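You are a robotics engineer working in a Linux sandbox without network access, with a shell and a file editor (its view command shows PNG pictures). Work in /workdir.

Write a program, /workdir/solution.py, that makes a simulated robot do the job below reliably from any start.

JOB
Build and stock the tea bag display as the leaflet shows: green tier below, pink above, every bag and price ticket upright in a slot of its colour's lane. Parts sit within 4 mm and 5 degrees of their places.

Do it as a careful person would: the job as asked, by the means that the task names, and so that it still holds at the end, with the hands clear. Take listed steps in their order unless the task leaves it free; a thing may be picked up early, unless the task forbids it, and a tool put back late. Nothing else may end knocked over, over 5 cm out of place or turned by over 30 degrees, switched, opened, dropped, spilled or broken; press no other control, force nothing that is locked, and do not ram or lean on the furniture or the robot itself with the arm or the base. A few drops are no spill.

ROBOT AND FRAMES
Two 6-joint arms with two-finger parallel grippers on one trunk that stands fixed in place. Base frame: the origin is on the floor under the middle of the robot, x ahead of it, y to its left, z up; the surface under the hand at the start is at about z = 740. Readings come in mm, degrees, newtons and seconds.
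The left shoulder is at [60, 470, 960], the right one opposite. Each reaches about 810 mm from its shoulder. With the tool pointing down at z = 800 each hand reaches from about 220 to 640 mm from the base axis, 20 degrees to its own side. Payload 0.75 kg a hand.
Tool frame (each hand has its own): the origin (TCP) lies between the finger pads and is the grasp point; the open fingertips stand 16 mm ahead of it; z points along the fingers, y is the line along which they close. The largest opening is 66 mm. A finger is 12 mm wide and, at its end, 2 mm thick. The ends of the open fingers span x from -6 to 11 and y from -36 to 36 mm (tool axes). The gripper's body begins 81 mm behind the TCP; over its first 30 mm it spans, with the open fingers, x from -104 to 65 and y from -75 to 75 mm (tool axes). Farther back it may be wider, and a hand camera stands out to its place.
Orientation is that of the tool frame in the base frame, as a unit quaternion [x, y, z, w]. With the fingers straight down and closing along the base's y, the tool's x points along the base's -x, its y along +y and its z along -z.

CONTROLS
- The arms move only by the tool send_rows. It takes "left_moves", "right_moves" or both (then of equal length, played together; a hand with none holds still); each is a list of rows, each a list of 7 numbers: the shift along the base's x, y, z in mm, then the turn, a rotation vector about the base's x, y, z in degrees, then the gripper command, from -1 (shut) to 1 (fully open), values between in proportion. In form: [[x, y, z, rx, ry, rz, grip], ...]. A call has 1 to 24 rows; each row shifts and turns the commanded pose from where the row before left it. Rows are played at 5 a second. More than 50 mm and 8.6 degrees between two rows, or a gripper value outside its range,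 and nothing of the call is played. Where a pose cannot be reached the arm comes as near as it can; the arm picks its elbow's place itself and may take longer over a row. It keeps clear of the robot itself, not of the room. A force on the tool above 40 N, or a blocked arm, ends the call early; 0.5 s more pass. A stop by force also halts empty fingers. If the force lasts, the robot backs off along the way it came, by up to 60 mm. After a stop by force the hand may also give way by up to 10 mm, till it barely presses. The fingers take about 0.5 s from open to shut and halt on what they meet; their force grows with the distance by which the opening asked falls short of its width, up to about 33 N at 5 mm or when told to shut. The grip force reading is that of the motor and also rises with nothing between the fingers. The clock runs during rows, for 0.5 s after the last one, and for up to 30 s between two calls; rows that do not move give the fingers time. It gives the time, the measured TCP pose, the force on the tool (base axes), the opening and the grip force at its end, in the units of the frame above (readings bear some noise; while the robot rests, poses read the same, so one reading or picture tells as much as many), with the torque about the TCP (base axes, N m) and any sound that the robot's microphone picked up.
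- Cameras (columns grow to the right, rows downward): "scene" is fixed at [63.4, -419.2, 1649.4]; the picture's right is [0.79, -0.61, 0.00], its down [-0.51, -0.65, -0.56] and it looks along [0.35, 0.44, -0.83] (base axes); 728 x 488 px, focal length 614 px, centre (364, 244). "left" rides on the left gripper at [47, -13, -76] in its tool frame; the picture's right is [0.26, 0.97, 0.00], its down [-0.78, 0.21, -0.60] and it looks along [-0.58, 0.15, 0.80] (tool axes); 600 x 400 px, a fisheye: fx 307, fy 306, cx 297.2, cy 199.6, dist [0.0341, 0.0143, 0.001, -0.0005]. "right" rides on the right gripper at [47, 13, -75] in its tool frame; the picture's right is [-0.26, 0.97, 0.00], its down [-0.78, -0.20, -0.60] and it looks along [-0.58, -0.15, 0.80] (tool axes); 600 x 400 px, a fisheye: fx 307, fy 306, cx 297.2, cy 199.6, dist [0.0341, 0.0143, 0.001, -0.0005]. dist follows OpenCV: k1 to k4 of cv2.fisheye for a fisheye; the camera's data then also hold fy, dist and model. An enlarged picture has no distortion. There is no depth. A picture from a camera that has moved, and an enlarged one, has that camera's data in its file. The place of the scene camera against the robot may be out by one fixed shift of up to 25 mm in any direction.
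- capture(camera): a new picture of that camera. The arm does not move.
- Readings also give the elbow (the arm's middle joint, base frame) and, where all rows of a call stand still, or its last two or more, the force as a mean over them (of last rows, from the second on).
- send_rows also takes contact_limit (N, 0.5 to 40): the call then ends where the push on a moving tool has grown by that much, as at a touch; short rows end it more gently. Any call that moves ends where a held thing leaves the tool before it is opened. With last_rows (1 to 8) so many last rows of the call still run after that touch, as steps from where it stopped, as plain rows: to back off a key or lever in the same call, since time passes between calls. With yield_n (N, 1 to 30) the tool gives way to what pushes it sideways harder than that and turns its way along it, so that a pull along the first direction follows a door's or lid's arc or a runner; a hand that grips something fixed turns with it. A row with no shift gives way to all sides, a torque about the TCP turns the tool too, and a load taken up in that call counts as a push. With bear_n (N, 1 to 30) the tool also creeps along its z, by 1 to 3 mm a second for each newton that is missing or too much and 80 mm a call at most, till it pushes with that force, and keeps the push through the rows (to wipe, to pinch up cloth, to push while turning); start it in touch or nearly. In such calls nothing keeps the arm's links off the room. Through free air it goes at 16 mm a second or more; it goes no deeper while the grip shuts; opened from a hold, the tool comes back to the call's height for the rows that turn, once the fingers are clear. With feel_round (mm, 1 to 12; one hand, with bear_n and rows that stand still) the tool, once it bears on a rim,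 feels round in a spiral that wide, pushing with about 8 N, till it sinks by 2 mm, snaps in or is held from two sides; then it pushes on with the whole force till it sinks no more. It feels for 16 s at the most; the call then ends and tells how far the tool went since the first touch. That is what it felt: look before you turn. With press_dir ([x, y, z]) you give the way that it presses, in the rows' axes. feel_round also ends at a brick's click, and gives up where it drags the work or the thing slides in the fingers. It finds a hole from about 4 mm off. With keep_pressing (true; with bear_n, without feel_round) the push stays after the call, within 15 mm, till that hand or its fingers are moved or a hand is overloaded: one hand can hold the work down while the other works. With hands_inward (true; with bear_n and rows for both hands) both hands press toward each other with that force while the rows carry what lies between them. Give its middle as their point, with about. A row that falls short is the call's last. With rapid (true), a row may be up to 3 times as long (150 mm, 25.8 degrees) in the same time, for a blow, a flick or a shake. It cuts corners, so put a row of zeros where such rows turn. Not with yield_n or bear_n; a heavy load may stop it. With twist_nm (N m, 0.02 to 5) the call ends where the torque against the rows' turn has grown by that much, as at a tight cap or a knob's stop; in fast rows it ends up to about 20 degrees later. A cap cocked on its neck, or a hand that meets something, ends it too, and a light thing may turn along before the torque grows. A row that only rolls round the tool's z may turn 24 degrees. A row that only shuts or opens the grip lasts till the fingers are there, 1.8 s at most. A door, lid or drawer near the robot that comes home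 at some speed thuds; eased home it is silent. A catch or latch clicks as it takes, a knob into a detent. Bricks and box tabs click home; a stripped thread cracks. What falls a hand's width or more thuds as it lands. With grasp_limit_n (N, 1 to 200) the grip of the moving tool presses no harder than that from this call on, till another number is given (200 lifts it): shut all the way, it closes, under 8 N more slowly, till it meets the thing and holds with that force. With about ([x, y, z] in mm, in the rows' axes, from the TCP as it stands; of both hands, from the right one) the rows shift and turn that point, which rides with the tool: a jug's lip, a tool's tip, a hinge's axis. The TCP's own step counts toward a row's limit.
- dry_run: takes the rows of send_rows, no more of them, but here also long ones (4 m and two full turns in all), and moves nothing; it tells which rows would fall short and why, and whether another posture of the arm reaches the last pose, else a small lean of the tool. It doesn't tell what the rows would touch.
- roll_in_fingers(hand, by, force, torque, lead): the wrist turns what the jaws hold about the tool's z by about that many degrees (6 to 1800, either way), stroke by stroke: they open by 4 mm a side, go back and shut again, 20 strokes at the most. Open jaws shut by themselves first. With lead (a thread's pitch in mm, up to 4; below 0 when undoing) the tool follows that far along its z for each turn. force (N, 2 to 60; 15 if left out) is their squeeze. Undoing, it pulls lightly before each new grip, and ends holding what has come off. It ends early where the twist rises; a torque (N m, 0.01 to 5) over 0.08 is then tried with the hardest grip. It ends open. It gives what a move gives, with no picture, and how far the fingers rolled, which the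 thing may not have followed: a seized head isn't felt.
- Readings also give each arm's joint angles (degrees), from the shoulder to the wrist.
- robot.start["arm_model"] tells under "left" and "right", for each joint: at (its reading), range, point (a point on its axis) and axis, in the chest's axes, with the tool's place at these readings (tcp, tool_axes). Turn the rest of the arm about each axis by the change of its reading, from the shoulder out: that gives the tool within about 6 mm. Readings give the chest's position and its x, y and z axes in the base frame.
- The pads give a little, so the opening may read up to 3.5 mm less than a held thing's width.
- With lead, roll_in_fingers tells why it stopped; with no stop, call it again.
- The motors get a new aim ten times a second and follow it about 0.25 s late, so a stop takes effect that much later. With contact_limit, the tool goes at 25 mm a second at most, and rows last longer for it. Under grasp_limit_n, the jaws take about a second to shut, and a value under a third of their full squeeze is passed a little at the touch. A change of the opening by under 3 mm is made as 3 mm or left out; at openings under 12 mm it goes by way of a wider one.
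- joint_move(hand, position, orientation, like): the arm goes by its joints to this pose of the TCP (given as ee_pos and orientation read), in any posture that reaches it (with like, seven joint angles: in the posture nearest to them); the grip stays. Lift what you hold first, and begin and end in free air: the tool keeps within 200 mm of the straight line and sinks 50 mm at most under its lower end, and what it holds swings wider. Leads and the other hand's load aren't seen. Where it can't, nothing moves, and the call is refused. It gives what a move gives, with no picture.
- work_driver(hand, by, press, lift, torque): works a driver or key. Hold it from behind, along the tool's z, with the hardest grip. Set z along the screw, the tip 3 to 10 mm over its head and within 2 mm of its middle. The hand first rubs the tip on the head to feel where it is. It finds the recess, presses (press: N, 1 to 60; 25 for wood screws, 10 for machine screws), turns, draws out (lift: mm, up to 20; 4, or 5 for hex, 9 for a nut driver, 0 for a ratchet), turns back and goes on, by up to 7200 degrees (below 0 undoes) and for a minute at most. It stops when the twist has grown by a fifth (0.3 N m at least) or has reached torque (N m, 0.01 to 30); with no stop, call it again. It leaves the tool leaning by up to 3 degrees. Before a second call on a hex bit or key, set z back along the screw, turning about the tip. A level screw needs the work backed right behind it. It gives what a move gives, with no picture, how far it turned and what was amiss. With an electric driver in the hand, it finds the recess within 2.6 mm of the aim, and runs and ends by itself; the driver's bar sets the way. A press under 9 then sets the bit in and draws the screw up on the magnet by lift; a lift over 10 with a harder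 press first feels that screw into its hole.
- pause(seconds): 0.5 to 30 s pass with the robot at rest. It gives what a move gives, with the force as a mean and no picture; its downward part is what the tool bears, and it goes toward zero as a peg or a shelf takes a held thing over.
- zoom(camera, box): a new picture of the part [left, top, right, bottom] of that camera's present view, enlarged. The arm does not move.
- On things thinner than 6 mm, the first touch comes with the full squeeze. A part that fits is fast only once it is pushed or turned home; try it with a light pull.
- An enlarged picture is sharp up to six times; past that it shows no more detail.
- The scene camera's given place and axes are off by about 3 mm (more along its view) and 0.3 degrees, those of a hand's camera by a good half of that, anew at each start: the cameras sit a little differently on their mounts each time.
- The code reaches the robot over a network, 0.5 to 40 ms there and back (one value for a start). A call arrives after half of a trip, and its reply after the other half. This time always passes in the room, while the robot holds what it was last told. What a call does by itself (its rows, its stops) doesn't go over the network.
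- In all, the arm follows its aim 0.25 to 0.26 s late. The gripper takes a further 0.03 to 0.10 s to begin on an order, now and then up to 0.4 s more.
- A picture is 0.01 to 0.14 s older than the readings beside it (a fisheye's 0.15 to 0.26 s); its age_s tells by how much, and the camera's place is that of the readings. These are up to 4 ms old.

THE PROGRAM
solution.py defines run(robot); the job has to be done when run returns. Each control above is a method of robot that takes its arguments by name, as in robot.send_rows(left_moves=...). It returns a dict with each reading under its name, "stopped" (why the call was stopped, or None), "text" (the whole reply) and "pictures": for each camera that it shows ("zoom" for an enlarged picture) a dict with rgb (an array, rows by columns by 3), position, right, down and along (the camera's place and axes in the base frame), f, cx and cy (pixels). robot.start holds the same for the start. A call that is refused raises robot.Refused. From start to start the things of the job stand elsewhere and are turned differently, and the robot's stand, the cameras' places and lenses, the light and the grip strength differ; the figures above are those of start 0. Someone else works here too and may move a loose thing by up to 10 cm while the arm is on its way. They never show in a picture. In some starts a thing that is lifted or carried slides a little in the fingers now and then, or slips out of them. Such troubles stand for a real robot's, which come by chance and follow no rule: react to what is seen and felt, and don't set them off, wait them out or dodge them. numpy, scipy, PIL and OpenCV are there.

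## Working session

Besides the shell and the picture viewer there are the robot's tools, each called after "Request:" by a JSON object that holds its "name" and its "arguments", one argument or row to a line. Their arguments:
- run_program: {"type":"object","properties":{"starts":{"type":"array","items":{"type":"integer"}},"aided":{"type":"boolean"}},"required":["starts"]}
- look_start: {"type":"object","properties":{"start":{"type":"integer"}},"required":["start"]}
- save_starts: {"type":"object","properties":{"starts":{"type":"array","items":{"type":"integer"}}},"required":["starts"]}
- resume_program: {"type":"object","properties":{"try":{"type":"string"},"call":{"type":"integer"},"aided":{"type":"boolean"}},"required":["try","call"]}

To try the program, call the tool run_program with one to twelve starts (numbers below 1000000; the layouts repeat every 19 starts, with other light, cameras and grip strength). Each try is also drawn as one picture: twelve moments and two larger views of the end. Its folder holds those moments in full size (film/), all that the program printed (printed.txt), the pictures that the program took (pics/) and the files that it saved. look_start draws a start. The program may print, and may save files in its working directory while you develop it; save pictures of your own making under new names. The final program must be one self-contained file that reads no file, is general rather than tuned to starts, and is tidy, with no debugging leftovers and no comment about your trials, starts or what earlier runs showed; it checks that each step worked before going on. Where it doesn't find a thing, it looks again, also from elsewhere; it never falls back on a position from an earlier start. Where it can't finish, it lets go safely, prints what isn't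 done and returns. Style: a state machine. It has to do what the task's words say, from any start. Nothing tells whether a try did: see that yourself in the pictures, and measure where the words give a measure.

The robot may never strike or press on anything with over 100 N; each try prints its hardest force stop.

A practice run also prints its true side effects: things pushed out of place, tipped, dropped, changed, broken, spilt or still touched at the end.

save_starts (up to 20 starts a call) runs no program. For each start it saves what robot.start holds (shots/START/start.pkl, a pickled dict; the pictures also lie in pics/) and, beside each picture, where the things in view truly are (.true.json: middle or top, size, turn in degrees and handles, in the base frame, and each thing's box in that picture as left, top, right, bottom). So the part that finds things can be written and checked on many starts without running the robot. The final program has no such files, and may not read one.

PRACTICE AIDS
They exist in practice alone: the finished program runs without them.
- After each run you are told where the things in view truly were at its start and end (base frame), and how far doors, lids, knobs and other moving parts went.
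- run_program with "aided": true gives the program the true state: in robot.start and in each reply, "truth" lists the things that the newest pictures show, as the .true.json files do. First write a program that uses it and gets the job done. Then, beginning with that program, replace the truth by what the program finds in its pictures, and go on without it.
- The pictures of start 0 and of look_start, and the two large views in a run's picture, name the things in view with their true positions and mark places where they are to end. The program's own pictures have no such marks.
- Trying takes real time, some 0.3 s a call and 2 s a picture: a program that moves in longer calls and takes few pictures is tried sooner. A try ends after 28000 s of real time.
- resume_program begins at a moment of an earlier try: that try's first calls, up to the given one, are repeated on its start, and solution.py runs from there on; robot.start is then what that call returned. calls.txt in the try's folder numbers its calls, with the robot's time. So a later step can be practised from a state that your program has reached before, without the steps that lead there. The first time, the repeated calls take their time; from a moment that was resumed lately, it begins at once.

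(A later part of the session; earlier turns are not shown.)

```bash
cd /workdir && cat src/d_arm.py src/e_plan.py
```

```text
# ---------------------------------------------------------------- the arms

class Trouble(Exception):
    """Something did not go as planned."""


def spin(axis, degrees):
    c, s = np.cos(np.radians(degrees)), np.sin(np.radians(degrees))
    if axis == "y":
        return np.array([[c, 0, s], [0, 1, 0], [-s, 0, c]])
    return np.array([[c, -s, 0], [s, c, 0], [0, 0, 1]])


class Linkage:
    """An arm's kinematics. Joints: swing, shoulder, elbow, forearm, wrist, roll.

    `errors` are those of the six joints' zeros, the shoulder's place and the three lengths.
    """

    USED = [0, 1, 3, 4, 5, 6]

    def __init__(self, start, side):
        model = start["arm_model"][side]
        points, at = np.array(model["point"])[self.USED], np.array(model["at"])[self.USED]
        self.limits = np.array(model["range"])[self.USED]
        self.sign = float(np.sign(model["axis"][0][2]))
        self.shoulder = points[1] + start["chest position"]
        upper = points[2] - points[1]
        self.lengths = np.array([norm(upper), norm(points[4] - points[2]), norm(model["tcp"] - points[4])])
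        outward = upper @ spin("z", self.sign * at[0])[:, 0]
        self.kink = np.degrees(np.arctan2(outward, upper[2])) - at[1]
        self.errors = np.zeros(12)

    def chain(self, joints):
        """Shoulder, elbow, wrist and TCP; the tool's pose; the joints' axes."""
        q, lengths = joints + self.errors[:6], self.lengths + self.errors[9:]
        base = spin("z", self.sign * q[0])
        fore = base @ spin("y", q[1] + q[2]) @ spin("z", self.sign * q[3])
        tool = fore @ spin("y", q[4]) @ spin("z", self.sign * q[5])
        links = np.array([base @ spin("y", q[1] + self.kink)[:, 2], fore[:, 2], tool[:, 2]]) * lengths[:, None]
        points = np.cumsum(np.vstack([self.shoulder + self.errors[6:9], links]), 0)
        axes = np.array([self.sign * UP, base[:, 1], base[:, 1], self.sign * fore[:, 2], fore[:, 1],
                         self.sign * tool[:, 2]])
        return points, pose(points[3], tool), axes

    def forward(self, joints):
        return self.chain(joints)[1]

    def solve(self, tool):
        """Joint angles with the elbow up and the wrist bent downward, or None if out of reach."""
        upper, fore, last = self.lengths + self.errors[9:]
        wrist = tool[:3, 3] - tool[:3, 2] * last - self.shoulder - self.errors[6:9]
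        bend = (wrist @ wrist - upper ** 2 - fore ** 2) / (2 * upper * fore)
        if abs(bend) >= 1:
            return None
        bend = np.arccos(bend)
        swing = np.degrees(np.arctan2(wrist[1], wrist[0]))
        lean = np.degrees(np.arccos(wrist[2] / norm(wrist)) - np.arctan2(fore * np.sin(bend), upper + fore * np.cos(bend)))
        rest = (spin("z", swing) @ spin("y", lean + np.degrees(bend))).T @ tool[:3, :3]
        forearm, roll = np.degrees([np.arctan2(rest[1, 2], rest[0, 2]), np.arctan2(rest[2, 1], -rest[2, 0])])
        return np.array([self.sign * swing, lean - self.kink, np.degrees(bend) + self.kink, self.sign * forearm,
                         np.degrees(np.arccos(np.clip(rest[2, 2], -1, 1))), self.sign * roll]) - self.errors[:6]

    def slack(self, joints):
        """Degrees to the nearest joint limit or singular posture."""
        if joints is None:
            return -np.inf
        return min((joints - self.limits[:, 0]).min(), (self.limits[:, 1] - joints).min(),
                   (joints[2] - self.kink - 14) / 2, (joints[4] - 15) / 3, (100 - abs(joints[3])) / 3)


class Arm(Body):
    """One arm with its hand and camera. The errors of its linkage are learnt from every picture."""

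    unknowns = 12
    ERROR_SPREAD = [1.5, 0.6, 0.6, 3.5, 2.0, 3.5, 4, 2, 1.5, 2, 2, 1]
    HAND_SPREAD = np.array([0.4, 0.4, 0.5, 0.13, 0.13, 0.13])
    PLAY = np.array([0.3, 0.78, 0.5, 0.16, 0.16, 0.32])
    LEARNING = np.array([0.6, 0.7, 0.35, 0.3, 0.2, 0.4])

    def __init__(self, robot, side, belief):
        self.robot, self.side, self.belief = robot, side, belief
        self.nominal, self.link = Linkage(robot.start, side), Linkage(robot.start, side)
        self.outward = -self.link.sign
        reading = self.reading(robot.start)
        self.joints, self.opening = self.nominal.solve(reading), robot.start[f"{side}_opening"]
        super().__init__(f"{side} arm", None, reading)
        picture = robot.start["pictures"][side]
        self.gains, self.mount = white_balance(picture["rgb"]), inverse(reading) @ camera_pose(picture)
        belief.add(self, self.ERROR_SPREAD)
        self.hand = belief.add(Body(f"{side} hand", None, np.eye(4), self), self.HAND_SPREAD)
        self.camera = belief.add(Body(f"{side} camera", None, self.mount, self.hand), [1.3] * 3 + [0.17] * 3)
        self.command, self.grip, self.stopped = reading, 1.0, None
        self.sides, self.extra_lag = np.ones(6), np.zeros((2, 6))
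        self.load = None

    def state(self):
        return self.link.errors

    def set_state(self, state, step):
        self.link.errors = state + step
        self.pose = self.link.forward(self.joints)

    def own_twists(self):
        points, _, axes = self.link.chain(self.joints)
        axes, links = np.radians(axes), np.diff(points, axis=0)
        shifts = np.vstack([np.eye(3), links / np.linalg.norm(links, axis=1)[:, None]])
        return np.block([[np.cross(points[[0, 0, 1, 2, 2, 2]], axes), axes], [shifts, np.zeros((6, 3))]]).T

    def reading(self, reply):
        return pose(reply[f"{self.side}_ee_pos"], Rotation.from_quat(reply[f"{self.side}_orientation"]).as_matrix())

    def tool(self):
        return self.hand.world()

    def joints_for(self, tool):
        return self.link.solve(tool @ inverse(self.hand.pose))

    def view(self):
        picture = self.robot.capture(camera=self.side)["pictures"][self.side]
        self._stand_at(pose(self.nominal.forward(self.joints)[:3, 3], (camera_pose(picture) @ inverse(self.mount))[:3, :3]))
        return View(picture, self.gains, self.camera, np.eye(4))

    def _stand_at(self, reading):
        before, joints = self.pose, self.nominal.solve(reading)
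        self.joints = self.joints if joints is None else joints
        self.pose = self.link.forward(self.joints)
        step = gap(before, self.pose)
        keep = np.exp(-(norm(step[:3]) + 3 * norm(step[3:])) / 120)
        self.hand.pose = pose(self.hand.pose[:3, 3] * keep, from_rotvec(rotvec(self.hand.pose[:3, :3]) * keep))
        self.belief.fade(self.hand, keep)
        self.belief.loosen(self.hand, self.HAND_SPREAD * np.sqrt(1 - keep ** 2))

    def holds(self, part):
        return 0.6 * part.kind.thickness < self.opening < part.kind.thickness + 2

    def take(self, reply):
        self._stand_at(self.reading(reply))
        self.opening, self.stopped = reply[f"{self.side}_opening"], reply["stopped"]
        if self.stopped:
            self.command = self.nominal.forward(self.joints + self._lag(self.joints, self.sides * 0))

    def _lag(self, joints, sides):
        """How far a joint's command has to lead it, against friction and weight."""
        points, tool, axes = self.nominal.chain(joints)
        levers = np.linalg.norm(points[1:3, :2] - points[0, :2], axis=1)
        hanging = axes @ np.cross(UP, tool[:3, 2])
        sag = np.array([0, levers[1] / 390, (levers[1] - levers[0]) / 480, 0.5 * hanging[3], 0.3 * hanging[4], 0])
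        return self.PLAY * sides - sag + np.where(sides > 0, *self.extra_lag) * np.abs(sides)

    def _send(self, rows, **options):
        self.take(self.robot.send_rows(**{f"{self.side}_moves": [list(map(float, r)) for r in rows]}, **options))
        if self.stopped:
            raise Trouble(f"the {self.name} was stopped: {self.stopped}")
        if self.load is not None and not self.holds(self.load):
            raise Trouble(f"the {self.load} has left the fingers")

    def jump(self, joints):
        """A move by the joints through free air."""
        self.sides = np.sign(joints - self.joints)
        self.command = self.nominal.forward(joints + self._lag(joints, self.sides))
        self.sync()

    def sync(self):
        """Rows are relative, so the robot's command drifts; this sets it outright."""
        place, rot = self.command[:3, 3], Rotation.from_matrix(self.command[:3, :3])
        like = np.insert(self.nominal.solve(self.command), 2, 0.0)
        self.take(self.robot.joint_move(hand=self.side, position=place.tolist(), orientation=rot.as_quat().tolist(),
                                        like=like.tolist()))

    def line(self, start, goal):
        """Joint angles along the straight line between two tool poses, or None if out of reach."""
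        step = gap(start, goal)
        count = int(max(norm(step[:3]) / 12, norm(step[3:]) / 4)) + 2
        path = [self.joints_for(moved(start, step * t)) for t in np.linspace(0, 1, count)]
        if min(self.link.slack(q) for q in path[1:]) < 0.6 or path[0] is None:
            return None
        return np.array(path) if np.abs(np.diff(path, axis=0)).max() < 30 else None

    def _timed(self, path, pace):
        """Joint angles for the rows of one stretch: slow at both ends, at most `pace` mm a row."""
        tools = [self.nominal.forward(q) for q in path]
        steps = np.array([gap(a, b) for a, b in zip(tools, tools[1:])])
        lengths = np.max([np.linalg.norm(steps[:, :3], axis=1), 6 * np.linalg.norm(steps[:, 3:], axis=1),
                          3 * np.abs(np.diff(path, axis=0)).max(1)], axis=0)
        along = np.r_[0, np.cumsum(lengths + 1e-9)]
        for count in itertools.count(1):
            rank = np.arange(count)
            sizes = np.minimum(np.minimum(1.5 * 2.5 ** rank, 0.25 * 2.2 ** rank[::-1]), pace)
            if sizes.sum() >= along[-1] and count > 3:
                marks = np.cumsum(sizes) / sizes.sum() * along[-1]
                return np.column_stack([np.interp(marks, along, column) for column in path.T])

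    def follow(self, stretches, pace=36, free=True):
        """Moves along joint paths, leading each joint by its lag."""
        targets = np.vstack([self.joints] + [self._timed(path, pace) for path in stretches])
        commands, held, moving = [], self.nominal.solve(self.command), np.ptp(targets, axis=0) > 0.06
        for before, target in zip(targets, targets[1:]):
            sides = np.where(moving & (target != before), np.sign(target - before), self.sides)
            if not commands and (sides != self.sides).any():
                commands.append(np.where(moving, before + self._lag(before, sides), held))
            self.sides = sides
            commands.append(np.where(moving, target + self._lag(target, sides), held))
        rows = []
        for joints in commands:
            command = self.nominal.forward(np.clip(joints, *self.link.limits.T))
            step = gap(self.command, command)
            count = int(max(norm(step[:3]) / 49, norm(step[3:]) / 8.5)) + 1
            rows += [[*step / count, self.grip]] * count
            self.command = command
        for part in np.array_split(rows, (len(rows) + 23) // 24):
            self._send(part)
        if free:
            lead = np.clip(targets[-1] - self.joints, -0.5, 0.5) * moving * self.LEARNING
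            self.extra_lag[(self.sides < 0) * 1, np.arange(6)] += lead
            self.extra_lag = np.clip(self.extra_lag, -0.8, 0.8)

    def move(self, goal, pace=12, free=True):
        """Takes the tool straight to a pose."""
        path = self.line(self.tool(), goal)
        if path is None:
            raise Trouble(f"the {self.name} cannot reach")
        self.follow([path], pace, free)

    def miss(self, goal, point):
        """How far a point (tool axes) is from where the goal pose would put it."""
        return apply(self.tool(), point) - apply(goal, point)

    def settle(self, goal, point=(0, 0, 0), within=1.0, tries=6):
        """Moves to a pose through free air and corrects until the point is in place."""
        short = np.zeros(3)
        for tried in range(tries):
            allowed = within * (1 + 0.12 * tried)
            if norm(self.miss(goal, point) * (1, 1, 0.3)) < allowed and norm(gap(self.tool(), goal)[3:]) < allowed:
                return
            self.move(goal)
            before, short = short, gap(self.tool(), goal)[:3]
            if tried > 1 and min(norm(before), norm(short)) > 6 and before @ short > 0:
                raise Trouble(f"something holds up the {self.name}")

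    def set_opening(self, opening):
        grip = opening / 33 - 1
        if abs(grip - self.grip) > 0.01:
            self.grip = grip
            self._send([[0] * 6 + [grip]])

    def shut(self, squeeze):
        self.grip = -1.0
        self._send([[0] * 6 + [-1]] * 3, grasp_limit_n=squeeze)


# ---------------------------------------------------------------- keeping clear

def skin(low, high, spacing):
    """Points all over the surface of a box."""
    axes = [np.linspace(a, b, int(np.ceil((b - a) / spacing)) + 1) for a, b in zip(low, high)]
    grid = np.stack(np.meshgrid(*axes, indexing="ij"), -1).reshape(-1, 3)
    return grid[(np.isclose(grid, low) | np.isclose(grid, high)).any(1)]


HAND_BODY = np.vstack([skin((-20, -75, -105), (20, 75, -81), 19), skin((20, -26, -100), (65, 26, -75), 18),
                       skin((-106, -28, -150), (-20, 28, -103), 20), skin((-119, -28, -150), (-106, 28, -114), 19)])


def hand_points(opening):
    """Points on the gripper, in tool axes."""
    fingers = []
    for z in (16, 8, 0, -10, -20, -32, -44, -56, -68):
        grown, thick = min((16 - z) / 71, 1), min(2 + 0.4 * (16 - z), 25)
        for x in np.linspace(-6 - 24 * grown, 11 + 19 * grown, 2 + int(3 * grown)):
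            fingers += [(x, side * (opening / 2 + y), z) for side in (1, -1) for y in (0, thick)]
    return np.vstack([fingers, HAND_BODY])


def hull_points(thing):
    hull = thing.hull
    if len(hull.cylinders):
        radius, angles = hull.cylinders[0, 2], np.arange(8) * np.pi / 4
        return np.array([(radius * np.cos(a), radius * np.sin(a), z)
                         for a in angles for z in np.linspace(hull.low[2], hull.high[2], 10)])
    return np.vstack([skin(low, high, 15) for low, high in zip(hull.lows, hull.highs)])


def distances(things, points, radii=0.0, cap=30.0):
    """From each ball to the table or the nearest hull, up to a cap."""
    radii = np.broadcast_to(radii, len(points))
    nearest = np.minimum(points[:, 2] - TABLE_Z - radii, cap)
    for thing in things:
        hull, world = thing.hull, thing.world()
        half = np.abs(world[:3, :3]) @ (hull.high - hull.low) / 2 + cap
        off = np.abs(points - apply(world, hull.middle))
        near = np.flatnonzero((off - half).max(1) < radii)
        if len(near):
            local = apply(inverse(world), points[near])[:, None]
            out = np.maximum(hull.lows - local, local - hull.highs)
            if len(hull.cylinders):
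                out[..., 0] = np.linalg.norm(local[..., :2], axis=-1) - hull.cylinders[:, 2]
                out[..., 1] = -np.inf
            apart = np.linalg.norm(np.maximum(out, 0), axis=-1) + np.minimum(out.max(-1), 0)
            nearest[near] = np.minimum(nearest[near], apart.min(1) - radii[near])
    return nearest


def clearances(arm, postures, points, things):
    """For each posture, how near the forearm and the points (tool axes) come to anything."""
    along = np.array([[0, 0.6, 0.4, 0], [0, 0.4, 0.6, 0], [0, 0.2, 0.8, 0], [0, 0, 1, 0], [0, 0, 0.7, 0.3]])
    radii = np.r_[30, 30, 38, 42, 38, np.zeros(len(points))]
    chains = [arm.link.chain(q) for q in postures]
    balls = np.concatenate([np.vstack([along @ joints, apply(tool, points)]) for joints, tool, _ in chains])
    return distances(things, balls, np.tile(radii, len(chains))).reshape(len(chains), -1).min(1)


def sweep(start, goal):
    return np.linspace(start, goal, int(np.abs((goal - start) * (6, 6, 4, 2, 2, 2)).max() / 9) + 2)


def exits_from(arm, tool):
    """Ways out of a pose: none, straight ones, and a rise after which the shoulder lifts the arm."""
    home = unit((arm.link.shoulder - tool[:3, 3]) * (1, 1, 0))
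    asides = [np.zeros(3)] + [way * far for way in (home, np.array([-1.0, 0, 0])) for far in (50, 110)]
    asides += [np.array([0, side * 70.0, 0]) for side in (1, -1)]
    heights = (0, 25, 45, 65, 90, 125, 170)
    lines = [arm.line(tool, shifted(tool, aside + UP * up)) for aside in asides for up in heights]
    lifts = [np.vstack([line, sweep(line[-1], line[-1] - (0, by, 0, 0, 0, 0))[1:]])
             for line in lines[:3] if line is not None for by in (7, 14, 22)]
    return [arm.joints_for(tool)[None]] + [line for line in lines[1:] if line is not None] + lifts


def find_route(arm, goal, points, things):
    """Stretches of joint angles that take the tool to the goal pose, clear of all things."""
    ends = [arm.tool(), goal]
    if arm.link.slack(arm.joints_for(goal)) < 0.6:
        raise Trouble(f"the {arm.name} cannot reach")
    exits = [exits_from(arm, end) for end in ends]
    at_ends = clearances(arm, [ways[0][0] for ways in exits], points, things) - 1.0
    straight = arm.line(*ends)
    if straight is not None and norm(gap(*ends)[:3]) < 150:
        if clearances(arm, straight, points, things).min() >= min(*at_ends, 8):
            return [straight]

    @functools.cache
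    def room(end, index):
        return clearances(arm, exits[end][index], points, things)

    def exit_clear(end, index, margin):
        return room(end, index).min() >= min(at_ends[end], margin, 8) and (index == 0 or room(end, index)[-1] >= margin)

    def length(pair):
        out, back = exits[0][pair[0]], exits[1][pair[1]]
        steps = np.diff([out[0], out[-1], back[-1], back[0]], axis=0) * (6, 5, 3, 1, 1, 1)
        return np.linalg.norm(steps, axis=1).sum() + 40 * np.count_nonzero(pair)

    pairs = sorted(itertools.product(*(range(len(ways)) for ways in exits)), key=length)
    for margin, tries in ((22, 120), (10, 600), (4, 2000)):
        usable = (pair for pair in pairs if exit_clear(0, pair[0], margin) and exit_clear(1, pair[1], margin))
        for first, last in itertools.islice(usable, tries):
            across = sweep(exits[0][first][-1], exits[1][last][-1])
            ramp = np.arange(len(across)) * 2.0
            need = np.minimum(np.minimum(at_ends[0] + ramp + 99 * first, at_ends[1] + ramp[::-1] + 99 * last), margin)
            if all((clearances(arm, across[part], points, things) >= need[part]).all()
                   for part in (slice(None, None, 6), slice(None))):
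                return [s for s in (exits[0][first], across, exits[1][last][::-1]) if len(s) > 1]
    raise Trouble(f"the {arm.name} finds no free way")


# ---------------------------------------------------------------- choosing a grip

@dataclass(frozen=True)
class Grip:
    """A pinch of a part's faces, with the wrist tilted to the arm's own side in their plane."""

    tilt: float
    camera_above: bool
    offset: float

    def in_part(self, kind, arm):
        down = turn("z", arm.outward * (90 if self.camera_above else -90)) @ np.diag([-1.0, 1, -1])
        return pose((0, self.offset, kind.grip_height), turn("x", -arm.outward * self.tilt) @ down)

    def cost(self):
        view = ((self.tilt - 22) / 22) ** 2 if self.camera_above else 3 + (self.tilt / 25) ** 2
        return view + (max(self.tilt - 35, 0) / 7) ** 2 + (self.offset / 18) ** 2


def grips_for(kind):
    return [Grip(tilt, above, offset) for offset in kind.offsets for above in (True, False)
            for tilt in (0, 8, 15, 22, 28, 34, 40, 45, 50) if kind is not TIER or tilt <= 45]


def grip_costs(arm, spot, things=None):
    """For each grip: how ill it suits a part or a seat, and the best turn of the part's frame.

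    A round part may be spun; a part that is picked up may be tipped towards the robot in its slot.
    """
    kind, grips, points = spot.kind, grips_for(spot.kind), hand_points(spot.opening)
    angles = list(itertools.product(kind.spins, kind.leans if isinstance(spot, Thing) else (0,)))
    turns = np.array([pose(rot=spin("z", about) @ spin("y", -lean)) for about, lean in angles])
    costs = np.full((len(grips), len(turns)), np.inf)
    for i, grip in enumerate(grips):
        found = []
        for j, (_, lean) in enumerate(angles):
            tool = spot.stance() @ turns[j] @ grip.in_part(kind, arm)
            postures = [arm.link.solve(t) for t in (tool, shifted(tool, UP * kind.rise))]
            slack = min(arm.link.slack(q) for q in postures)
            if slack > 1.2:
                found.append((6 / slack + lean + (postures[0][3] / 60) ** 2 + (postures[0][5] / 200) ** 2, j, postures))
        for cost, j, postures in sorted(found, key=lambda f: f[0])[:None if things else 1]:
            if cost < costs[i].min():
                room = clearances(arm, postures, points, things).min() if things else 30.0
                costs[i, j] = cost + 16 / (room + 1 - kind.room) if room > kind.room else np.inf
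    return costs.min(1), turns[costs.argmin(1)]
```

```bash
cd /workdir && cat src/b_vision.py; cat dbg.py
```

```text
# ---------------------------------------------------------------- pictures

# Each material covers a short stretch of the (r, g) chromaticity plane.
HUES = {
    "pink": ((0.385, 0.285), (0.505, 0.210)),
    "green": ((0.336, 0.385), (0.335, 0.460)),
    "red": ((0.540, 0.235), (0.700, 0.160)),
    "yellow": ((0.425, 0.405), (0.550, 0.390)),
    "blue": ((0.250, 0.315), (0.150, 0.300)),
    "brown": ((0.415, 0.324), (0.480, 0.316)),
    "white": ((0.325, 0.328), (0.360, 0.338)),
}
MATERIALS = list(HUES) + ["black", "hidden"]
BLACK, HIDDEN = MATERIALS.index("black"), MATERIALS.index("hidden")
WHITE, BROWN = MATERIALS.index("white"), MATERIALS.index("brown")


def hue_table():
    grid = np.stack(np.meshgrid(*[np.arange(256) / 320] * 2, indexing="ij"), -1)
    far = []
    for a, b in HUES.values():
        a, along = np.array(a), np.subtract(b, a)
        t = np.clip((grid - a) @ along / (along @ along), 0, 1)
        far.append((((grid - a - t[..., None] * along) * (1, 1.5)) ** 2).sum(-1))
    far = np.stack(far, -1)
    weight = np.exp(-(far - far.min(-1, keepdims=True)) / (2 * 0.022 ** 2))
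    return (weight / weight.sum(-1, keepdims=True)).astype(np.float32)


HUE_TABLE = hue_table()


def white_balance(rgb):
    """Channel gains that make the room's grey surfaces neutral."""
    x = cv2.blur(rgb.astype(np.float32), (5, 5))[::3, ::3].reshape(-1, 3)
    x = x[(x.min(1) > 40) & (x.max(1) < 240)]
    cast, centre = np.log(x[:, [0, 2]] / x[:, [1]]), np.zeros(2)
    for reach in (0.25, 0.15, 0.1, 0.06, 0.06):
        near = cast[np.linalg.norm(cast - centre, axis=1) < reach]
        if len(near):
            centre = np.median(near, 0)
    return np.exp([-centre[0], 0, -centre[1]]).astype(np.float32)


def camera_pose(picture):
    axes = np.column_stack([picture[k] for k in ("right", "down", "along")])
    return pose(picture["position"], Rotation.from_matrix(axes).as_matrix())


class View:
    """One picture, taken by a camera that rides on the body `mount` at `local`."""

    def __init__(self, picture, gains, mount, local):
        self.mount, self.local = mount, local
        self.focal = np.array([picture["f"], picture.get("fy", picture["f"])])
        self.centre = np.array([picture["cx"], picture["cy"]]) - 0.5
        self.dist = picture["dist"] if picture.get("model") == "fisheye" else None
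        self.image = cv2.GaussianBlur(picture["rgb"].astype(np.float32) * gains, (0, 0), 0.7)
        self.size = np.array(self.image.shape[1::-1])
        total = self.image.sum(2) + 1e-3
        index = np.clip(self.image[..., :2] / total[..., None] * 320 + 0.5, 0, 255).astype(int)
        share = HUE_TABLE[index[..., 0], index[..., 1]]
        browns = total[share[..., BROWN] > 0.6]
        self.light = float(np.median(browns)) if len(browns) > 500 else float(np.mean(total)) * 0.7
        bright = np.clip((total / self.light - 0.85) / 0.35, 0, 1)
        lit = np.clip((total / self.light - 0.15) / 0.15, 0, 1)
        share *= lit[..., None]
        black = share[..., WHITE] * (1 - bright) + 1 - lit
        share[..., WHITE] *= bright
        self.share = np.dstack([share, black])

    def pose(self):
        return self.mount.world() @ self.local

    def pixels(self, points):
        """Pixels of points given in the camera's frame."""
        if self.dist is None:
            flat = points[..., :2] / np.maximum(points[..., 2:], 1e-3)
        else:
            side = np.linalg.norm(points[..., :2], axis=-1, keepdims=True) + 1e-9
            angle = np.arctan2(side, points[..., 2:])
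            flat = points[..., :2] / side * self._bend(angle)
        return flat * self.focal + self.centre

    def _bend(self, angle):
        return angle * np.polyval([*self.dist[::-1], 1], angle ** 2)

    def project(self, points):
        return self.pixels(apply(inverse(self.pose()), points))

    def rays(self, pixels):
        """Unit directions, in base axes, through pixels."""
        flat = (np.asarray(pixels, float) - self.centre) / self.focal
        side = np.linalg.norm(flat, axis=-1, keepdims=True) + 1e-9
        angle = np.arctan(side)
        if self.dist is not None:
            for _ in range(6):
                angle = angle * side / self._bend(angle)
        return np.concatenate([flat / side * np.sin(angle), np.cos(angle)], -1) @ self.pose()[:3, :3].T

    def on_level(self, pixels, height):
        rays, eye = self.rays(pixels), self.pose()[:3, 3]
        return eye + rays * ((height - eye[2]) / np.minimum(rays[..., 2:], -1e-3))

    def holds(self, pixels, margin=2):
        return ((pixels > margin) & (pixels < self.size - 1 - margin)).all(-1)

    def may_show(self, body):
        to_body = apply(body.world(), body.shape.middle) - self.pose()[:3, 3]
        middle, corner = self.rays([self.size / 2, (0, 0)])
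        half_view = np.arccos(middle @ corner) + np.arcsin(min(body.shape.radius / norm(to_body), 1))
        return np.arccos(middle @ unit(to_body)) < half_view

    def share_at(self, pixels, material):
        """How much each pixel looks like its material (nothing outside the picture)."""
        at = np.clip(np.rint(pixels), 0, self.size - 1).astype(int)
        return self.share[at[..., 1], at[..., 0], material] * self.holds(pixels, 0)


# ---------------------------------------------------------------- solids

class Shape:
    """A rigid shape of boxes and of cylinders along its z, each of one material.

    A primitive whose `sharp` is False hides what is behind it but offers no edges.
    """

    def __init__(self, spacing=2.0):
        self.spacing = spacing
        self.boxes, self.cylinders, self._rims = [], [], []

    def box(self, xs, ys, zs, material, sharp=True):
        low, high = np.sort(np.array([xs, ys, zs], float), axis=1).T
        material = MATERIALS.index(material)
        self.boxes.append((*low, *high, material))
        for axis in range(3 if sharp else 0):
            a, b = np.eye(3)[[(axis + 1) % 3, (axis + 2) % 3]]
            along = np.eye(3)[axis]
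            for first in (a, -a):
                for second in (b, -b):
                    edge = (low + high) / 2 + (first + second) * (high - low) / 2
                    points = edge + self._marks(high[axis] - low[axis])[:, None] * along
                    self._rim(points, first, second, material)
        return self

    def cylinder(self, x, y, radius, zs, material, sharp=True):
        material = MATERIALS.index(material)
        self.cylinders.append((x, y, radius, *zs, material, sharp))
        if sharp:
            angle = np.linspace(0, 2 * np.pi, int(2 * np.pi * radius / self.spacing), endpoint=False)
            out = np.column_stack([np.cos(angle), np.sin(angle), 0 * angle])
            for z, face in zip(zs, (-UP, UP)):
                self._rim(out * radius + (x, y, z), out, face, material)
        return self

    def _marks(self, length):
        count = int(round((length - 2) / self.spacing))
        return (np.arange(count) - (count - 1) / 2) * self.spacing

    def _rim(self, points, first, second, material):
        faces = [np.broadcast_to(f, points.shape) for f in (first, second)]
        self._rims.append(np.column_stack([points, *faces, np.full(len(points), material)]))

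    def done(self):
        self.boxes = np.array(self.boxes).reshape(-1, 7)
        self.cylinders = np.array(self.cylinders, float).reshape(-1, 7)
        self.rims = np.concatenate(self._rims + [np.zeros((0, 10))])
        c = self.cylinders
        self.lows = np.vstack([self.boxes[:, :3], np.column_stack([c[:, :2] - c[:, 2:3], c[:, 3]])])
        self.highs = np.vstack([self.boxes[:, 3:6], np.column_stack([c[:, :2] + c[:, 2:3], c[:, 4]])])
        self.low, self.high = self.lows.min(0), self.highs.max(0)
        self.middle, self.radius = (self.low + self.high) / 2, norm(self.high - self.low) / 2
        self.materials = np.r_[self.boxes[:, 6], c[:, 5]].astype(int)
        return self

    def outline(self, eye):
        """Points, tangents, outward directions and materials of the outlines seen from eye."""
        points, first, second = self.rims[:, :3], self.rims[:, 3:6], self.rims[:, 6:9]
        keep = ((points - eye) * first).sum(1) * ((points - eye) * second).sum(1) < 0
        found = [np.column_stack([points, np.cross(first, second), first + second, self.rims[:, 9]])[keep]]
        for x, y, radius, z0, z1, material, sharp in self.cylinders:
            away = np.hypot(eye[0] - x, eye[1] - y)
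            heights = self._marks(z1 - z0) + (z0 + z1) / 2
            for sign in (1, -1) if sharp and away > radius else ():
                angle = np.arctan2(eye[1] - y, eye[0] - x) + sign * np.arccos(radius / away)
                out = np.array([np.cos(angle), np.sin(angle), 0])
                line = np.tile([*(out * radius + (x, y, 0)), *UP, *out, material], (len(heights), 1))
                line[:, 2] = heights
                found.append(line)
        return np.concatenate(found)

    def cast(self, eye, rays):
        """Distance to, and material of, the first hit of each ray (in the shape's frame)."""
        safe = np.where(np.abs(rays) < 1e-9, 1e-9, rays)[:, None]
        a, b = (self.lows - eye) / safe, (self.highs - eye) / safe
        enter, leave = np.minimum(a, b).max(2), np.maximum(a, b).min(2)
        if len(self.cylinders):
            n = len(self.boxes)
            off = eye[:2] - self.cylinders[:, :2]
            flat = (rays[:, :2] ** 2).sum(1)[:, None] + 1e-12
            half = rays[:, :2] @ off.T
            root = half ** 2 - flat * ((off ** 2).sum(1) - self.cylinders[:, 2] ** 2)
            width = np.sqrt(np.maximum(root, 0))
            enter[:, n:] = np.maximum(enter[:, n:], (-half - width) / flat)
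            leave[:, n:] = np.where(root > 0, np.minimum(leave[:, n:], (-half + width) / flat), -1)
        enter = np.where((enter < leave) & (enter > 0), enter, np.inf)
        return enter.min(1), self.materials[enter.argmin(1)]


class Body:
    """Something with an uncertain pose: a part, a hand or a camera. It may ride on a parent."""

    unknowns = 6

    def __init__(self, name, shape, place, parent=None):
        self.name, self.shape, self.pose, self.parent = name, shape, place, parent
        self.columns, self.found = None, True

    def world(self):
        return self.pose if self.parent is None else self.parent.world() @ self.pose

    def place(self):
        return self.world()[:3, 3]

    def follows(self, other):
        return self is other or (self.parent is not None and self.parent.follows(other))

    def state(self):
        return self.pose

    def set_state(self, state, step):
        self.pose = state @ pose(step[:3], from_rotvec(step[3:]))

    def own_twists(self):
        """The motion (speed of the base's origin, spin) that each unknown causes."""
        world = self.world()
        axes = np.radians(world[:3, :3].T)
        return np.block([[world[:3, :3].T, np.zeros((3, 3))], [np.cross(world[:3, 3], axes), axes]]).T

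    def twists(self, width):
        out = np.zeros((6, width)) if self.parent is None else self.parent.twists(width)
        out[:, self.columns] = self.own_twists()
        return out


def cast(bodies, eye, rays):
    """Distance, material and index of the body that each ray meets first."""
    depth = np.full(len(rays), np.inf)
    material, owner = np.full(len(rays), BROWN), np.full(len(rays), -1)
    for index, body in enumerate(bodies):
        world = body.world()
        to_middle = apply(world, body.shape.middle) - eye
        near = np.flatnonzero(to_middle @ to_middle - (rays @ to_middle) ** 2 < body.shape.radius ** 2)
        if len(near):
            hit, met = body.shape.cast(apply(inverse(world), eye), rays[near] @ world[:3, :3])
            first = hit < depth[near]
            depth[near[first]], material[near[first]], owner[near[first]] = hit[first], met[first], index
    return depth, material, owner


# ---------------------------------------------------------------- fitting shapes to pictures

class Edges:
    """The colour edges that one body should show in one view, and where they were found."""

    def __init__(self, view, body, bodies, spacing=4.0):
        self.view, self.body = view, body
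        world, eye = body.world(), view.pose()[:3, 3]
        line = body.shape.outline(apply(inverse(world), eye))
        points = apply(world, line[:, :3])
        at = view.project(points)
        along = view.project(points + line[:, 3:6] @ world[:3, :3].T * 0.5) - at
        out = view.project(points + line[:, 6:9] @ world[:3, :3].T * 0.5) - at
        length = np.linalg.norm(along, axis=1) + 1e-9
        normal = along[:, ::-1] * (1, -1) / length[:, None]
        normal *= np.sign((normal * out).sum(1))[:, None]
        cover = np.cumsum(np.minimum(length * 2 * body.shape.spacing, spacing)) // spacing
        keep = np.flatnonzero(view.holds(at, 5) & (np.diff(cover, prepend=-1) > 0))
        sides = np.concatenate([at[keep] + normal[keep] * offset for offset in (-1.5, 2.5, 0.2)])
        depth, met, _ = (x.reshape(3, -1) for x in cast(bodies, eye, view.rays(sides)))
        material, far = line[keep, 9].astype(int), np.linalg.norm(points[keep] - eye, axis=1)
        seen = (met[0] == material) & (met[1] != material) & (met[1] < BLACK) & (depth[2] > far - 4)
        keep = keep[seen]
        self.points, self.normal, self.material = line[keep, :3], normal[keep], material[seen]
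        self.scale = view.focal[0] / float(np.median(far[seen])) if len(keep) else 1.0
        self.found = np.zeros((len(keep), 2))
        self.weight = np.zeros(len(keep))

    def predicted(self):
        return self.view.project(apply(self.body.world(), self.points))

    def contrast(self, at):
        """How clearly the material ends at the pixels `at`, going outward."""
        return (self.view.share_at(at - self.normal * 2, self.material)
                - self.view.share_at(at + self.normal * 2, self.material))

    def search(self, millimetres):
        self.reach = reach = int(np.clip(millimetres * self.scale, 3, 40))
        steps = np.arange(-reach, reach + 1)
        at = self.predicted() + steps[:, None, None] * self.normal
        score = self.contrast(at) * (1 - 0.5 * (steps[:, None] / reach) ** 2)
        best = score.argmax(0)
        rough = at[best, np.arange(len(best))]
        fine = np.arange(-3.5, 3.6, 0.5)
        grid = (rough + fine[:, None, None] * self.normal).astype(np.float32)
        colours = cv2.remap(self.view.image, grid[..., 0], grid[..., 1], cv2.INTER_LINEAR,
                            borderMode=cv2.BORDER_REPLICATE)
        slope = np.maximum((np.diff(colours, axis=0) * (colours[-2] - colours[1])).sum(2), 0)
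        slope = np.maximum(slope - 0.4 * slope.max(0), 0) + 1e-9
        self.found = rough + ((slope * (fine[1:, None] - 0.25)).sum(0) / slope.sum(0))[:, None] * self.normal
        clear = self.view.share_at(rough + self.normal * 3.5, BLACK) < 0.6
        self.weight = (self.contrast(rough) > 0.4) * clear * 1.0

    def misses(self):
        return ((self.predicted() - self.found) * self.normal).sum(1)

    def normal_equations(self, tightness):
        """Information about, and pull on, the body's motion against the camera."""
        points = apply(self.body.world(), self.points)
        at = self.view.project(points + np.vstack([np.zeros(3), np.eye(3) * 0.01])[:, None])
        misses = ((at[0] - self.found) * self.normal).sum(1)
        slope = ((at[1:] - at[0]) * self.normal).sum(2).T / 0.01
        slope = np.hstack([slope, np.cross(points, slope)])
        weight = self.weight / (1 + (misses / (self.reach * tightness)) ** 2) ** 2 / (1.2 + (0.5 * self.scale) ** 2)
        return slope.T @ (slope * weight[:, None]), slope.T @ (weight * misses)

    def tally(self):
        """How many points agree with the picture, of those that nothing dark hides."""
        good = (np.abs(self.misses()) < max(1.5, 0.6 * self.scale)) & (self.weight > 0)
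        at = self.predicted()
        dark = np.maximum(*(self.view.share_at(at + self.normal * side, BLACK) for side in (-2, 3.5))) > 0.6
        return np.array([good.sum(), (good | ~dark).sum()])


class Belief:
    """The poses of all bodies and their joint covariance (mm, degrees): an iterated Kalman filter."""

    def __init__(self):
        self.bodies, self.cov = [], np.zeros((0, 0))

    def add(self, body, spread):
        body.columns = np.arange(body.unknowns) + len(self.cov)
        self.cov = np.pad(self.cov, (0, body.unknowns))
        self.bodies.append(body)
        self.loosen(body, spread)
        return body

    def loosen(self, body, spread, pivot=None):
        """Adds doubt along and about the body's own axes; the turns are about the pivot."""
        root = np.diag(np.asarray(spread, float))
        if pivot is not None:
            root[:3, 3:] = np.cross(pivot, np.radians(root[3:, 3:])).T
        self.cov[np.ix_(body.columns, body.columns)] += root @ root.T

    def fade(self, body, keep):
        self.cov[body.columns] *= keep
        self.cov[:, body.columns] *= keep

    def put(self, body, place, parent, spread, pivot=None):
        body.pose, body.parent = place, parent
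        self.fade(body, 0.0)
        self.loosen(body, spread, pivot)

    def doubt(self, body, against, point):
        """Spread (mm, base axes) of a point that rides on one body, as seen from another."""
        twists = body.twists(len(self.cov)) - against.twists(len(self.cov))
        slope = twists[:3] + np.cross(twists[3:].T, point).T
        return np.sqrt(np.diag(slope @ self.cov @ slope.T))

    def solids(self):
        return [b for b in self.bodies if b.shape is not None and b.found]

    def snapshot(self):
        return [(b.state(), b.parent) for b in self.bodies], self.cov.copy()

    def restore(self, snapshot):
        states, cov = snapshot
        self.cov = cov.copy()
        for body, (state, parent) in zip(self.bodies, states):
            body.parent = parent
            body.set_state(state, np.zeros(body.unknowns))

    def fit(self, views, targets, reaches=(4, 2, 1), first_guess=None):
        """Lays the targets onto their edges in the views; returns each target's tally."""
        origins, width = [b.state() for b in self.bodies], len(self.cov)
        state = np.zeros(width) if first_guess is None else first_guess
        for reach in reaches:
            self._set(origins, state)
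            self.edges = [Edges(view, body, self.solids()) for view in views for body in targets
                          if view.may_show(body)]
            self.edges = [e for e in self.edges if len(e.points)]
            for edges in self.edges:
                edges.search(reach)
            for tightness in (0.6, 0.4, 0.3):
                information, pull = np.zeros((width, width)), np.zeros(width)
                for edges in self.edges:
                    twists = edges.body.twists(width) - edges.view.mount.twists(width)
                    square, slope = edges.normal_equations(tightness)
                    information += twists.T @ square @ twists
                    pull += twists.T @ slope
                used = np.flatnonzero(information.any(0))
                information = information[np.ix_(used, used)]
                gain = self.cov[:, used] @ np.linalg.inv(np.eye(len(used)) + information @ self.cov[np.ix_(used, used)])
                state = gain @ (information @ state[used] - pull[used])
                self._set(origins, state)
        self.cov = self.cov - gain @ information @ self.cov[used]
        self.cov = (self.cov + self.cov.T) / 2
        return {b: sum((e.tally() for e in self.edges if e.body is b), np.zeros(2, int)) for b in targets}

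    def _set(self, origins, state):
        for body, origin in zip(self.bodies, origins):
            body.set_state(origin, state[body.columns])

    def swing(self, view, targets, degrees):
        """A first guess for `fit`: the turn of the view's mount that lays the most edges in place."""
        edges = [e for e in (Edges(view, body, self.solids(), 9.0) for body in targets) if len(e.points)]
        camera, step = view.pose(), np.degrees(3 / view.focal[0])
        swings = np.arange(-int(degrees / step), int(degrees / step) + 1) * step
        pans = np.stack(np.meshgrid(swings, swings), -1).reshape(-1, 2)
        best, best_turn = 0.0, np.eye(3)
        for roll in np.arange(-int(degrees / 1.5), int(degrees / 1.5) + 1) * 1.5:
            turns = from_rotvec(np.column_stack([pans, np.full(len(pans), roll)]))
            score = np.zeros(len(pans))
            for e in edges:
                score += e.contrast(view.pixels(apply(inverse(camera) @ e.body.world(), e.points) @ turns)).sum(1)
            if score.max() > best:
                best, best_turn = score.max(), turns[score.argmax()]
        change = view.local @ pose(rot=best_turn) @ inverse(view.local)
        guess = np.zeros(len(self.cov))
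        guess[view.mount.columns] = np.r_[change[:3, 3], rotvec(change[:3, :3])]
        return guess


def candidates(views, marks, area, yaws, count=4, step=4.0):
    """Poses on the table where the views show the marks' materials, the best first.

    A mark is (x, y, z, materials, weight); area is (x from, x to, y from, y to).
    """
    border = int(max(np.hypot(m[0], m[1]) for m in marks) / step) + 2
    xs, ys = (np.arange(area[i] - border * step, area[i + 1] + border * step, step) for i in (0, 2))
    grid = np.stack(np.meshgrid(xs, ys, [TABLE_Z], indexing="ij"), -1)[:, :, 0]
    maps = {}
    for z, materials in {m[2:4] for m in marks}:
        shown, open_to_view = 0, 1e-3
        for view in views:
            at = view.project(grid + UP * z)
            shown = shown + sum(view.share_at(at, MATERIALS.index(m)) for m in materials)
            open_to_view = open_to_view + view.holds(at, 0) - view.share_at(at, BLACK)
        maps[z, materials] = shown / np.maximum(open_to_view, 0.7)
    rows, columns = len(xs) - 2 * border, len(ys) - 2 * border
    scores = np.zeros((len(yaws), rows, columns), np.float32)
    for score, yaw in zip(scores, yaws):
        rot = turn("z", yaw)[:2, :2]
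        for x, y, z, materials, weight in marks:
            i, j = np.rint(rot @ (x, y) / step).astype(int) + border
            score += weight * maps[z, materials][i:i + rows, j:j + columns]
    scores /= sum(max(m[4], 0) for m in marks)
    found = []
    for _ in range(count):
        k, i, j = np.unravel_index(scores.argmax(), scores.shape)
        found.append((float(scores[k, i, j]), flat_pose(xs[i + border], ys[j + border], TABLE_Z, yaws[k])))
        scores[:, max(i - 4, 0):i + 5, max(j - 4, 0):j + 5] = -1
    return found

# ---- dev instrumentation
import pickle,traceback,time,os
np.set_printoptions(suppress=True,linewidth=220,precision=1)
LOG=open('log.txt','w'); DUMP=dict(looks=[],moves=[]); CUR={'n':0}
def say(*a): print(*a,file=LOG,flush=True)
def six(a): return np.r_[a[:3,3],rotvec(a[:3,:3])]
def draw(tb,name):
    view=tb.view; im=np.clip(view.image*min(200/view.light,1.6),0,255).astype(np.uint8)
    for t in tb.targets(view):
        e=Edges(view,t,tb.belief.solids())
        if not len(e.points): continue
        e.search(1.5)
        for p,w,d in zip(e.predicted(),e.weight,e.misses()):
            c=(0,255,0) if w and abs(d)<max(1.5,.6*e.scale) else (255,255,0) if w else (0,255,255)
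            cv2.circle(im,tuple(np.rint(p*16).astype(int)),12,c,-1,cv2.LINE_AA,4)
    cv2.putText(im,name,(4,14),0,.5,(255,255,255)); cv2.imwrite(f'L{name.split()[0]}.jpg',im[...,::-1],[1,88])
_look=Table.look
def look(s,arm,*a,**k):
    job=CUR['job']; before={b:b.world() for b in s.belief.bodies}; t0=time.process_time(); snap=s.belief.snapshot(); names=[str(b) if isinstance(b,Thing) else b.name for b in s.belief.bodies]
    _look(s,arm,*a,**k); r=collections.defaultdict(lambda:np.zeros(2,int),s.tallies); n=len(DUMP['looks']); tk=job.task
    idx=lambda sn:([(st,None if p is None else s.belief.bodies.index(p)) for st,p in sn[0]],sn[1].astype(np.float32))
    DUMP['looks'].append(dict(call=CUR['n'],side=arm.side,state=CUR['state'],joints=[x.joints for x in job.arms],before=idx(snap),after=idx(s.belief.snapshot()),names=names,found=[b.found for b in s.belief.bodies],mount=arm.mount,gains=arm.gains,opening=arm.opening,part=tk and s.belief.bodies.index(tk.part)))
    txt=f'   look {n} c{CUR["n"]} {time.process_time()-t0:.1f}s hand {gap(before[arm.hand],arm.hand.world())} all {sum(r.values(),np.zeros(2,int))}'
    bad=[f'{t}{v}' for t,v in r.items() if v[1]>=12 and v[0]<.6*v[1]]
    if tk and CUR['state'] not in('survey',):
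        p=tk.part; top=(0,0,p.kind.grip_height)
        txt+=f' part {r[p]} '+(f'inhand {six(inverse(pose(top))@tk.grip.in_part(p.kind,arm)@p.pose@pose(top))} sd {s.belief.doubt(p,arm.hand,p.place())}' if arm.load else f'seat {six(inverse(p.seat.world()@pose(top))@p.world()@pose(top)) if p.seat else six(p.world())}')
    say(txt,'BAD '+' '.join(bad) if bad else ''); draw(s,f'{n:03d} {CUR["state"]} {tk.part if tk else ""}')
    return r
Table.look=look
_loc=Table.locate
def loc(s,h):
    r=_loc(s,h)
    if r: say('   located',h,six(h.pose)[[0,1,5]],[f'{t.colour} {s.tally([t])}' for t in h.family()]); draw(s,f'{len(DUMP["looks"])-1:03d} located')
    return r
Table.locate=loc
_follow=Arm.follow
def follow(s,st,*a,**k):
    q0=s.joints; r=_follow(s,st,*a,**k); goal=s.link.forward(st[-1][-1]); f=CUR['r'][s.side+'_ft_force']
    DUMP['moves'].append(dict(side=s.side,q0=q0,goal=st[-1][-1],q=s.joints,cmd=s.nominal.solve(s.command),sides=s.sides.copy(),free=k.get('free',a[1] if len(a)>1 else True),ok=r,load=s.load and s.load.name,f=f,path=np.vstack(st)))
    say(f'   move c{CUR["n"]} {s.side[0]} by {gap(s.link.forward(q0),goal)[:3]} off {gap(goal,s.pose)} f {np.array(f)} o {s.opening}',s.stopped or '')
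    return r
Arm.follow=follow
class Spy:
    def __init__(s,r): s._r=r; s.start=r.start; s.Refused=r.Refused
    def __getattr__(s,k):
        def call(**a):
            r=getattr(s._r,k)(**a); CUR['n']+=1
            if 'stopped' in r and 'left_ee_pos' in r:
                CUR['r']=r; extra=[l for l in r['text'].split('\n') if not l.startswith(('left','right','chest','time'))]
                if extra or r['stopped']: say('   REPLY',k,extra,r['stopped'])
            if r.get('truth'): DUMP.setdefault('truth',[]).append((CUR['n'],r['truth']))
            return r
        return call
def traced(name):
    f=getattr(Job,name)
    def g(s,*a,**k):
        CUR['state']=name
        if name in('approach','carry','align','recover','inspect','verify','search'): snap(s,name)
        if name=='approach':
            k_=s.task; say(f'TASK {k_.arm.side} {k_.part} from {k_.part.place()} to {k_.seat.world()[:3,3]} {k_.grip} cost {k_.cost:.1f} t={CUR["r"]["time_s"]}')
        elif name not in('choose',): say(' ',name,f'c{CUR["n"]}')
        try: r=f(s,*a,**k)
        except Exception as e: say('!'+repr(e)[:300]); raise
        if name=='grasp': say('   opening',s.task.arm.opening,CUR['r'][s.task.arm.side+'_grip_force'])
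        return r
    g.__name__=name; setattr(Job,name,g)
for n_ in 'survey choose approach grasp lift carry align insert release verify finish recover unjam inspect search give_up'.split():
    if hasattr(Job,n_): traced(n_)
_judge=Job.judge
def judge(s,seat):
    _judge(s,seat); p=seat.part; e=seat.errors()
    if not p.checked or p.kind is TICKET or e[0]>2.7: say(f'   judge {p} {six(inverse(seat.world())@p.world())} {s.table.tally([p])} err {e[0]:.1f} {e[1]:.1f}','' if p.checked else 'REDO')
Job.judge=judge
import sys,types,io,zlib,base64
def module():
    m=types.ModuleType(__name__); m.__dict__.update(globals()); sys.modules[__name__]=m
class Pk(pickle.Pickler):
    def persistent_id(s,o):
        if isinstance(o,Kind): return ('kind',o.name)
        if isinstance(o,Spy): return ('robot',0)
        if isinstance(o,(View,Edges,Shape,types.MethodType)): return ('none',0)
        if isinstance(o,np.ndarray) and o.size>10000: return ('f32',o.astype(np.float32).tobytes(),o.shape)
class Un(pickle.Unpickler):
    def persistent_load(s,k):
        return {x.name:x for x in(BAG,POST,TICKET,TIER)}[k[1]] if k[0]=='kind' else s.robot if k[0]=='robot' else np.frombuffer(k[1],np.float32).reshape(k[2]).astype(float) if k[0]=='f32' else None
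def snap(job,name):
    module(); b=io.BytesIO(); Pk(b).dump(job); DUMP.setdefault('snaps',[]).append((CUR['n'],name,zlib.compress(b.getvalue(),1)))
def unsnap(data,robot):
    module(); u=Un(io.BytesIO(zlib.decompress(data))); u.robot=robot; job=u.load(); t=job.table; t0=Table()
    for a,b in zip(t.holders+t.parts+[t.leaflet],t0.holders+t0.parts+[t0.leaflet]):
        a.hull,a.shape,a.marks=b.hull,b.shape,b.marks
        for k,v in b.__dict__.items(): a.__dict__.setdefault(k,v)
        if a.kind in(BAG,TICKET) and a.colour: a.shape=part_shape(a.kind,a.colour)
    return job
def run(robot):
    t0=time.time(); DUMP['start']={k:v for k,v in robot.start.items()}; spy=Spy(robot)
    if 'RESUME' in globals():
        n,name,data,DUMP['start']=pickle.loads(base64.b64decode(RESUME)); job=unsnap(data,spy); CUR['n']=n; CUR['r']=robot.start
        for k,v in EXTRA.items(): job.__dict__.setdefault(k,v)
        first=lambda:getattr(job,name)
    else: job=Job(spy); first=None
    CUR['job']=job
    try: job.run(first() if first else job.survey)
    except Exception as e:
        say('!'+repr(e)); say('#'+traceback.format_exc().replace('\n','\n#')); print('EXC',CUR['state'],repr(e))
    try:
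        if CUR['state']!='finish': robot.pause(seconds=1); robot.capture(camera='scene'); robot.capture(camera=job.task.arm.side)
    except Exception: pass
    for a in job.arms: say(a.side,np.array2string(a.link.errors,precision=2),six(inverse(a.mount)@a.camera.pose),np.array2string(a.extra_lag.ravel(),precision=2))
    say('real',time.time()-t0,'cpu',time.process_time()); pickle.dump(DUMP,open('dump.pkl','wb'))
```

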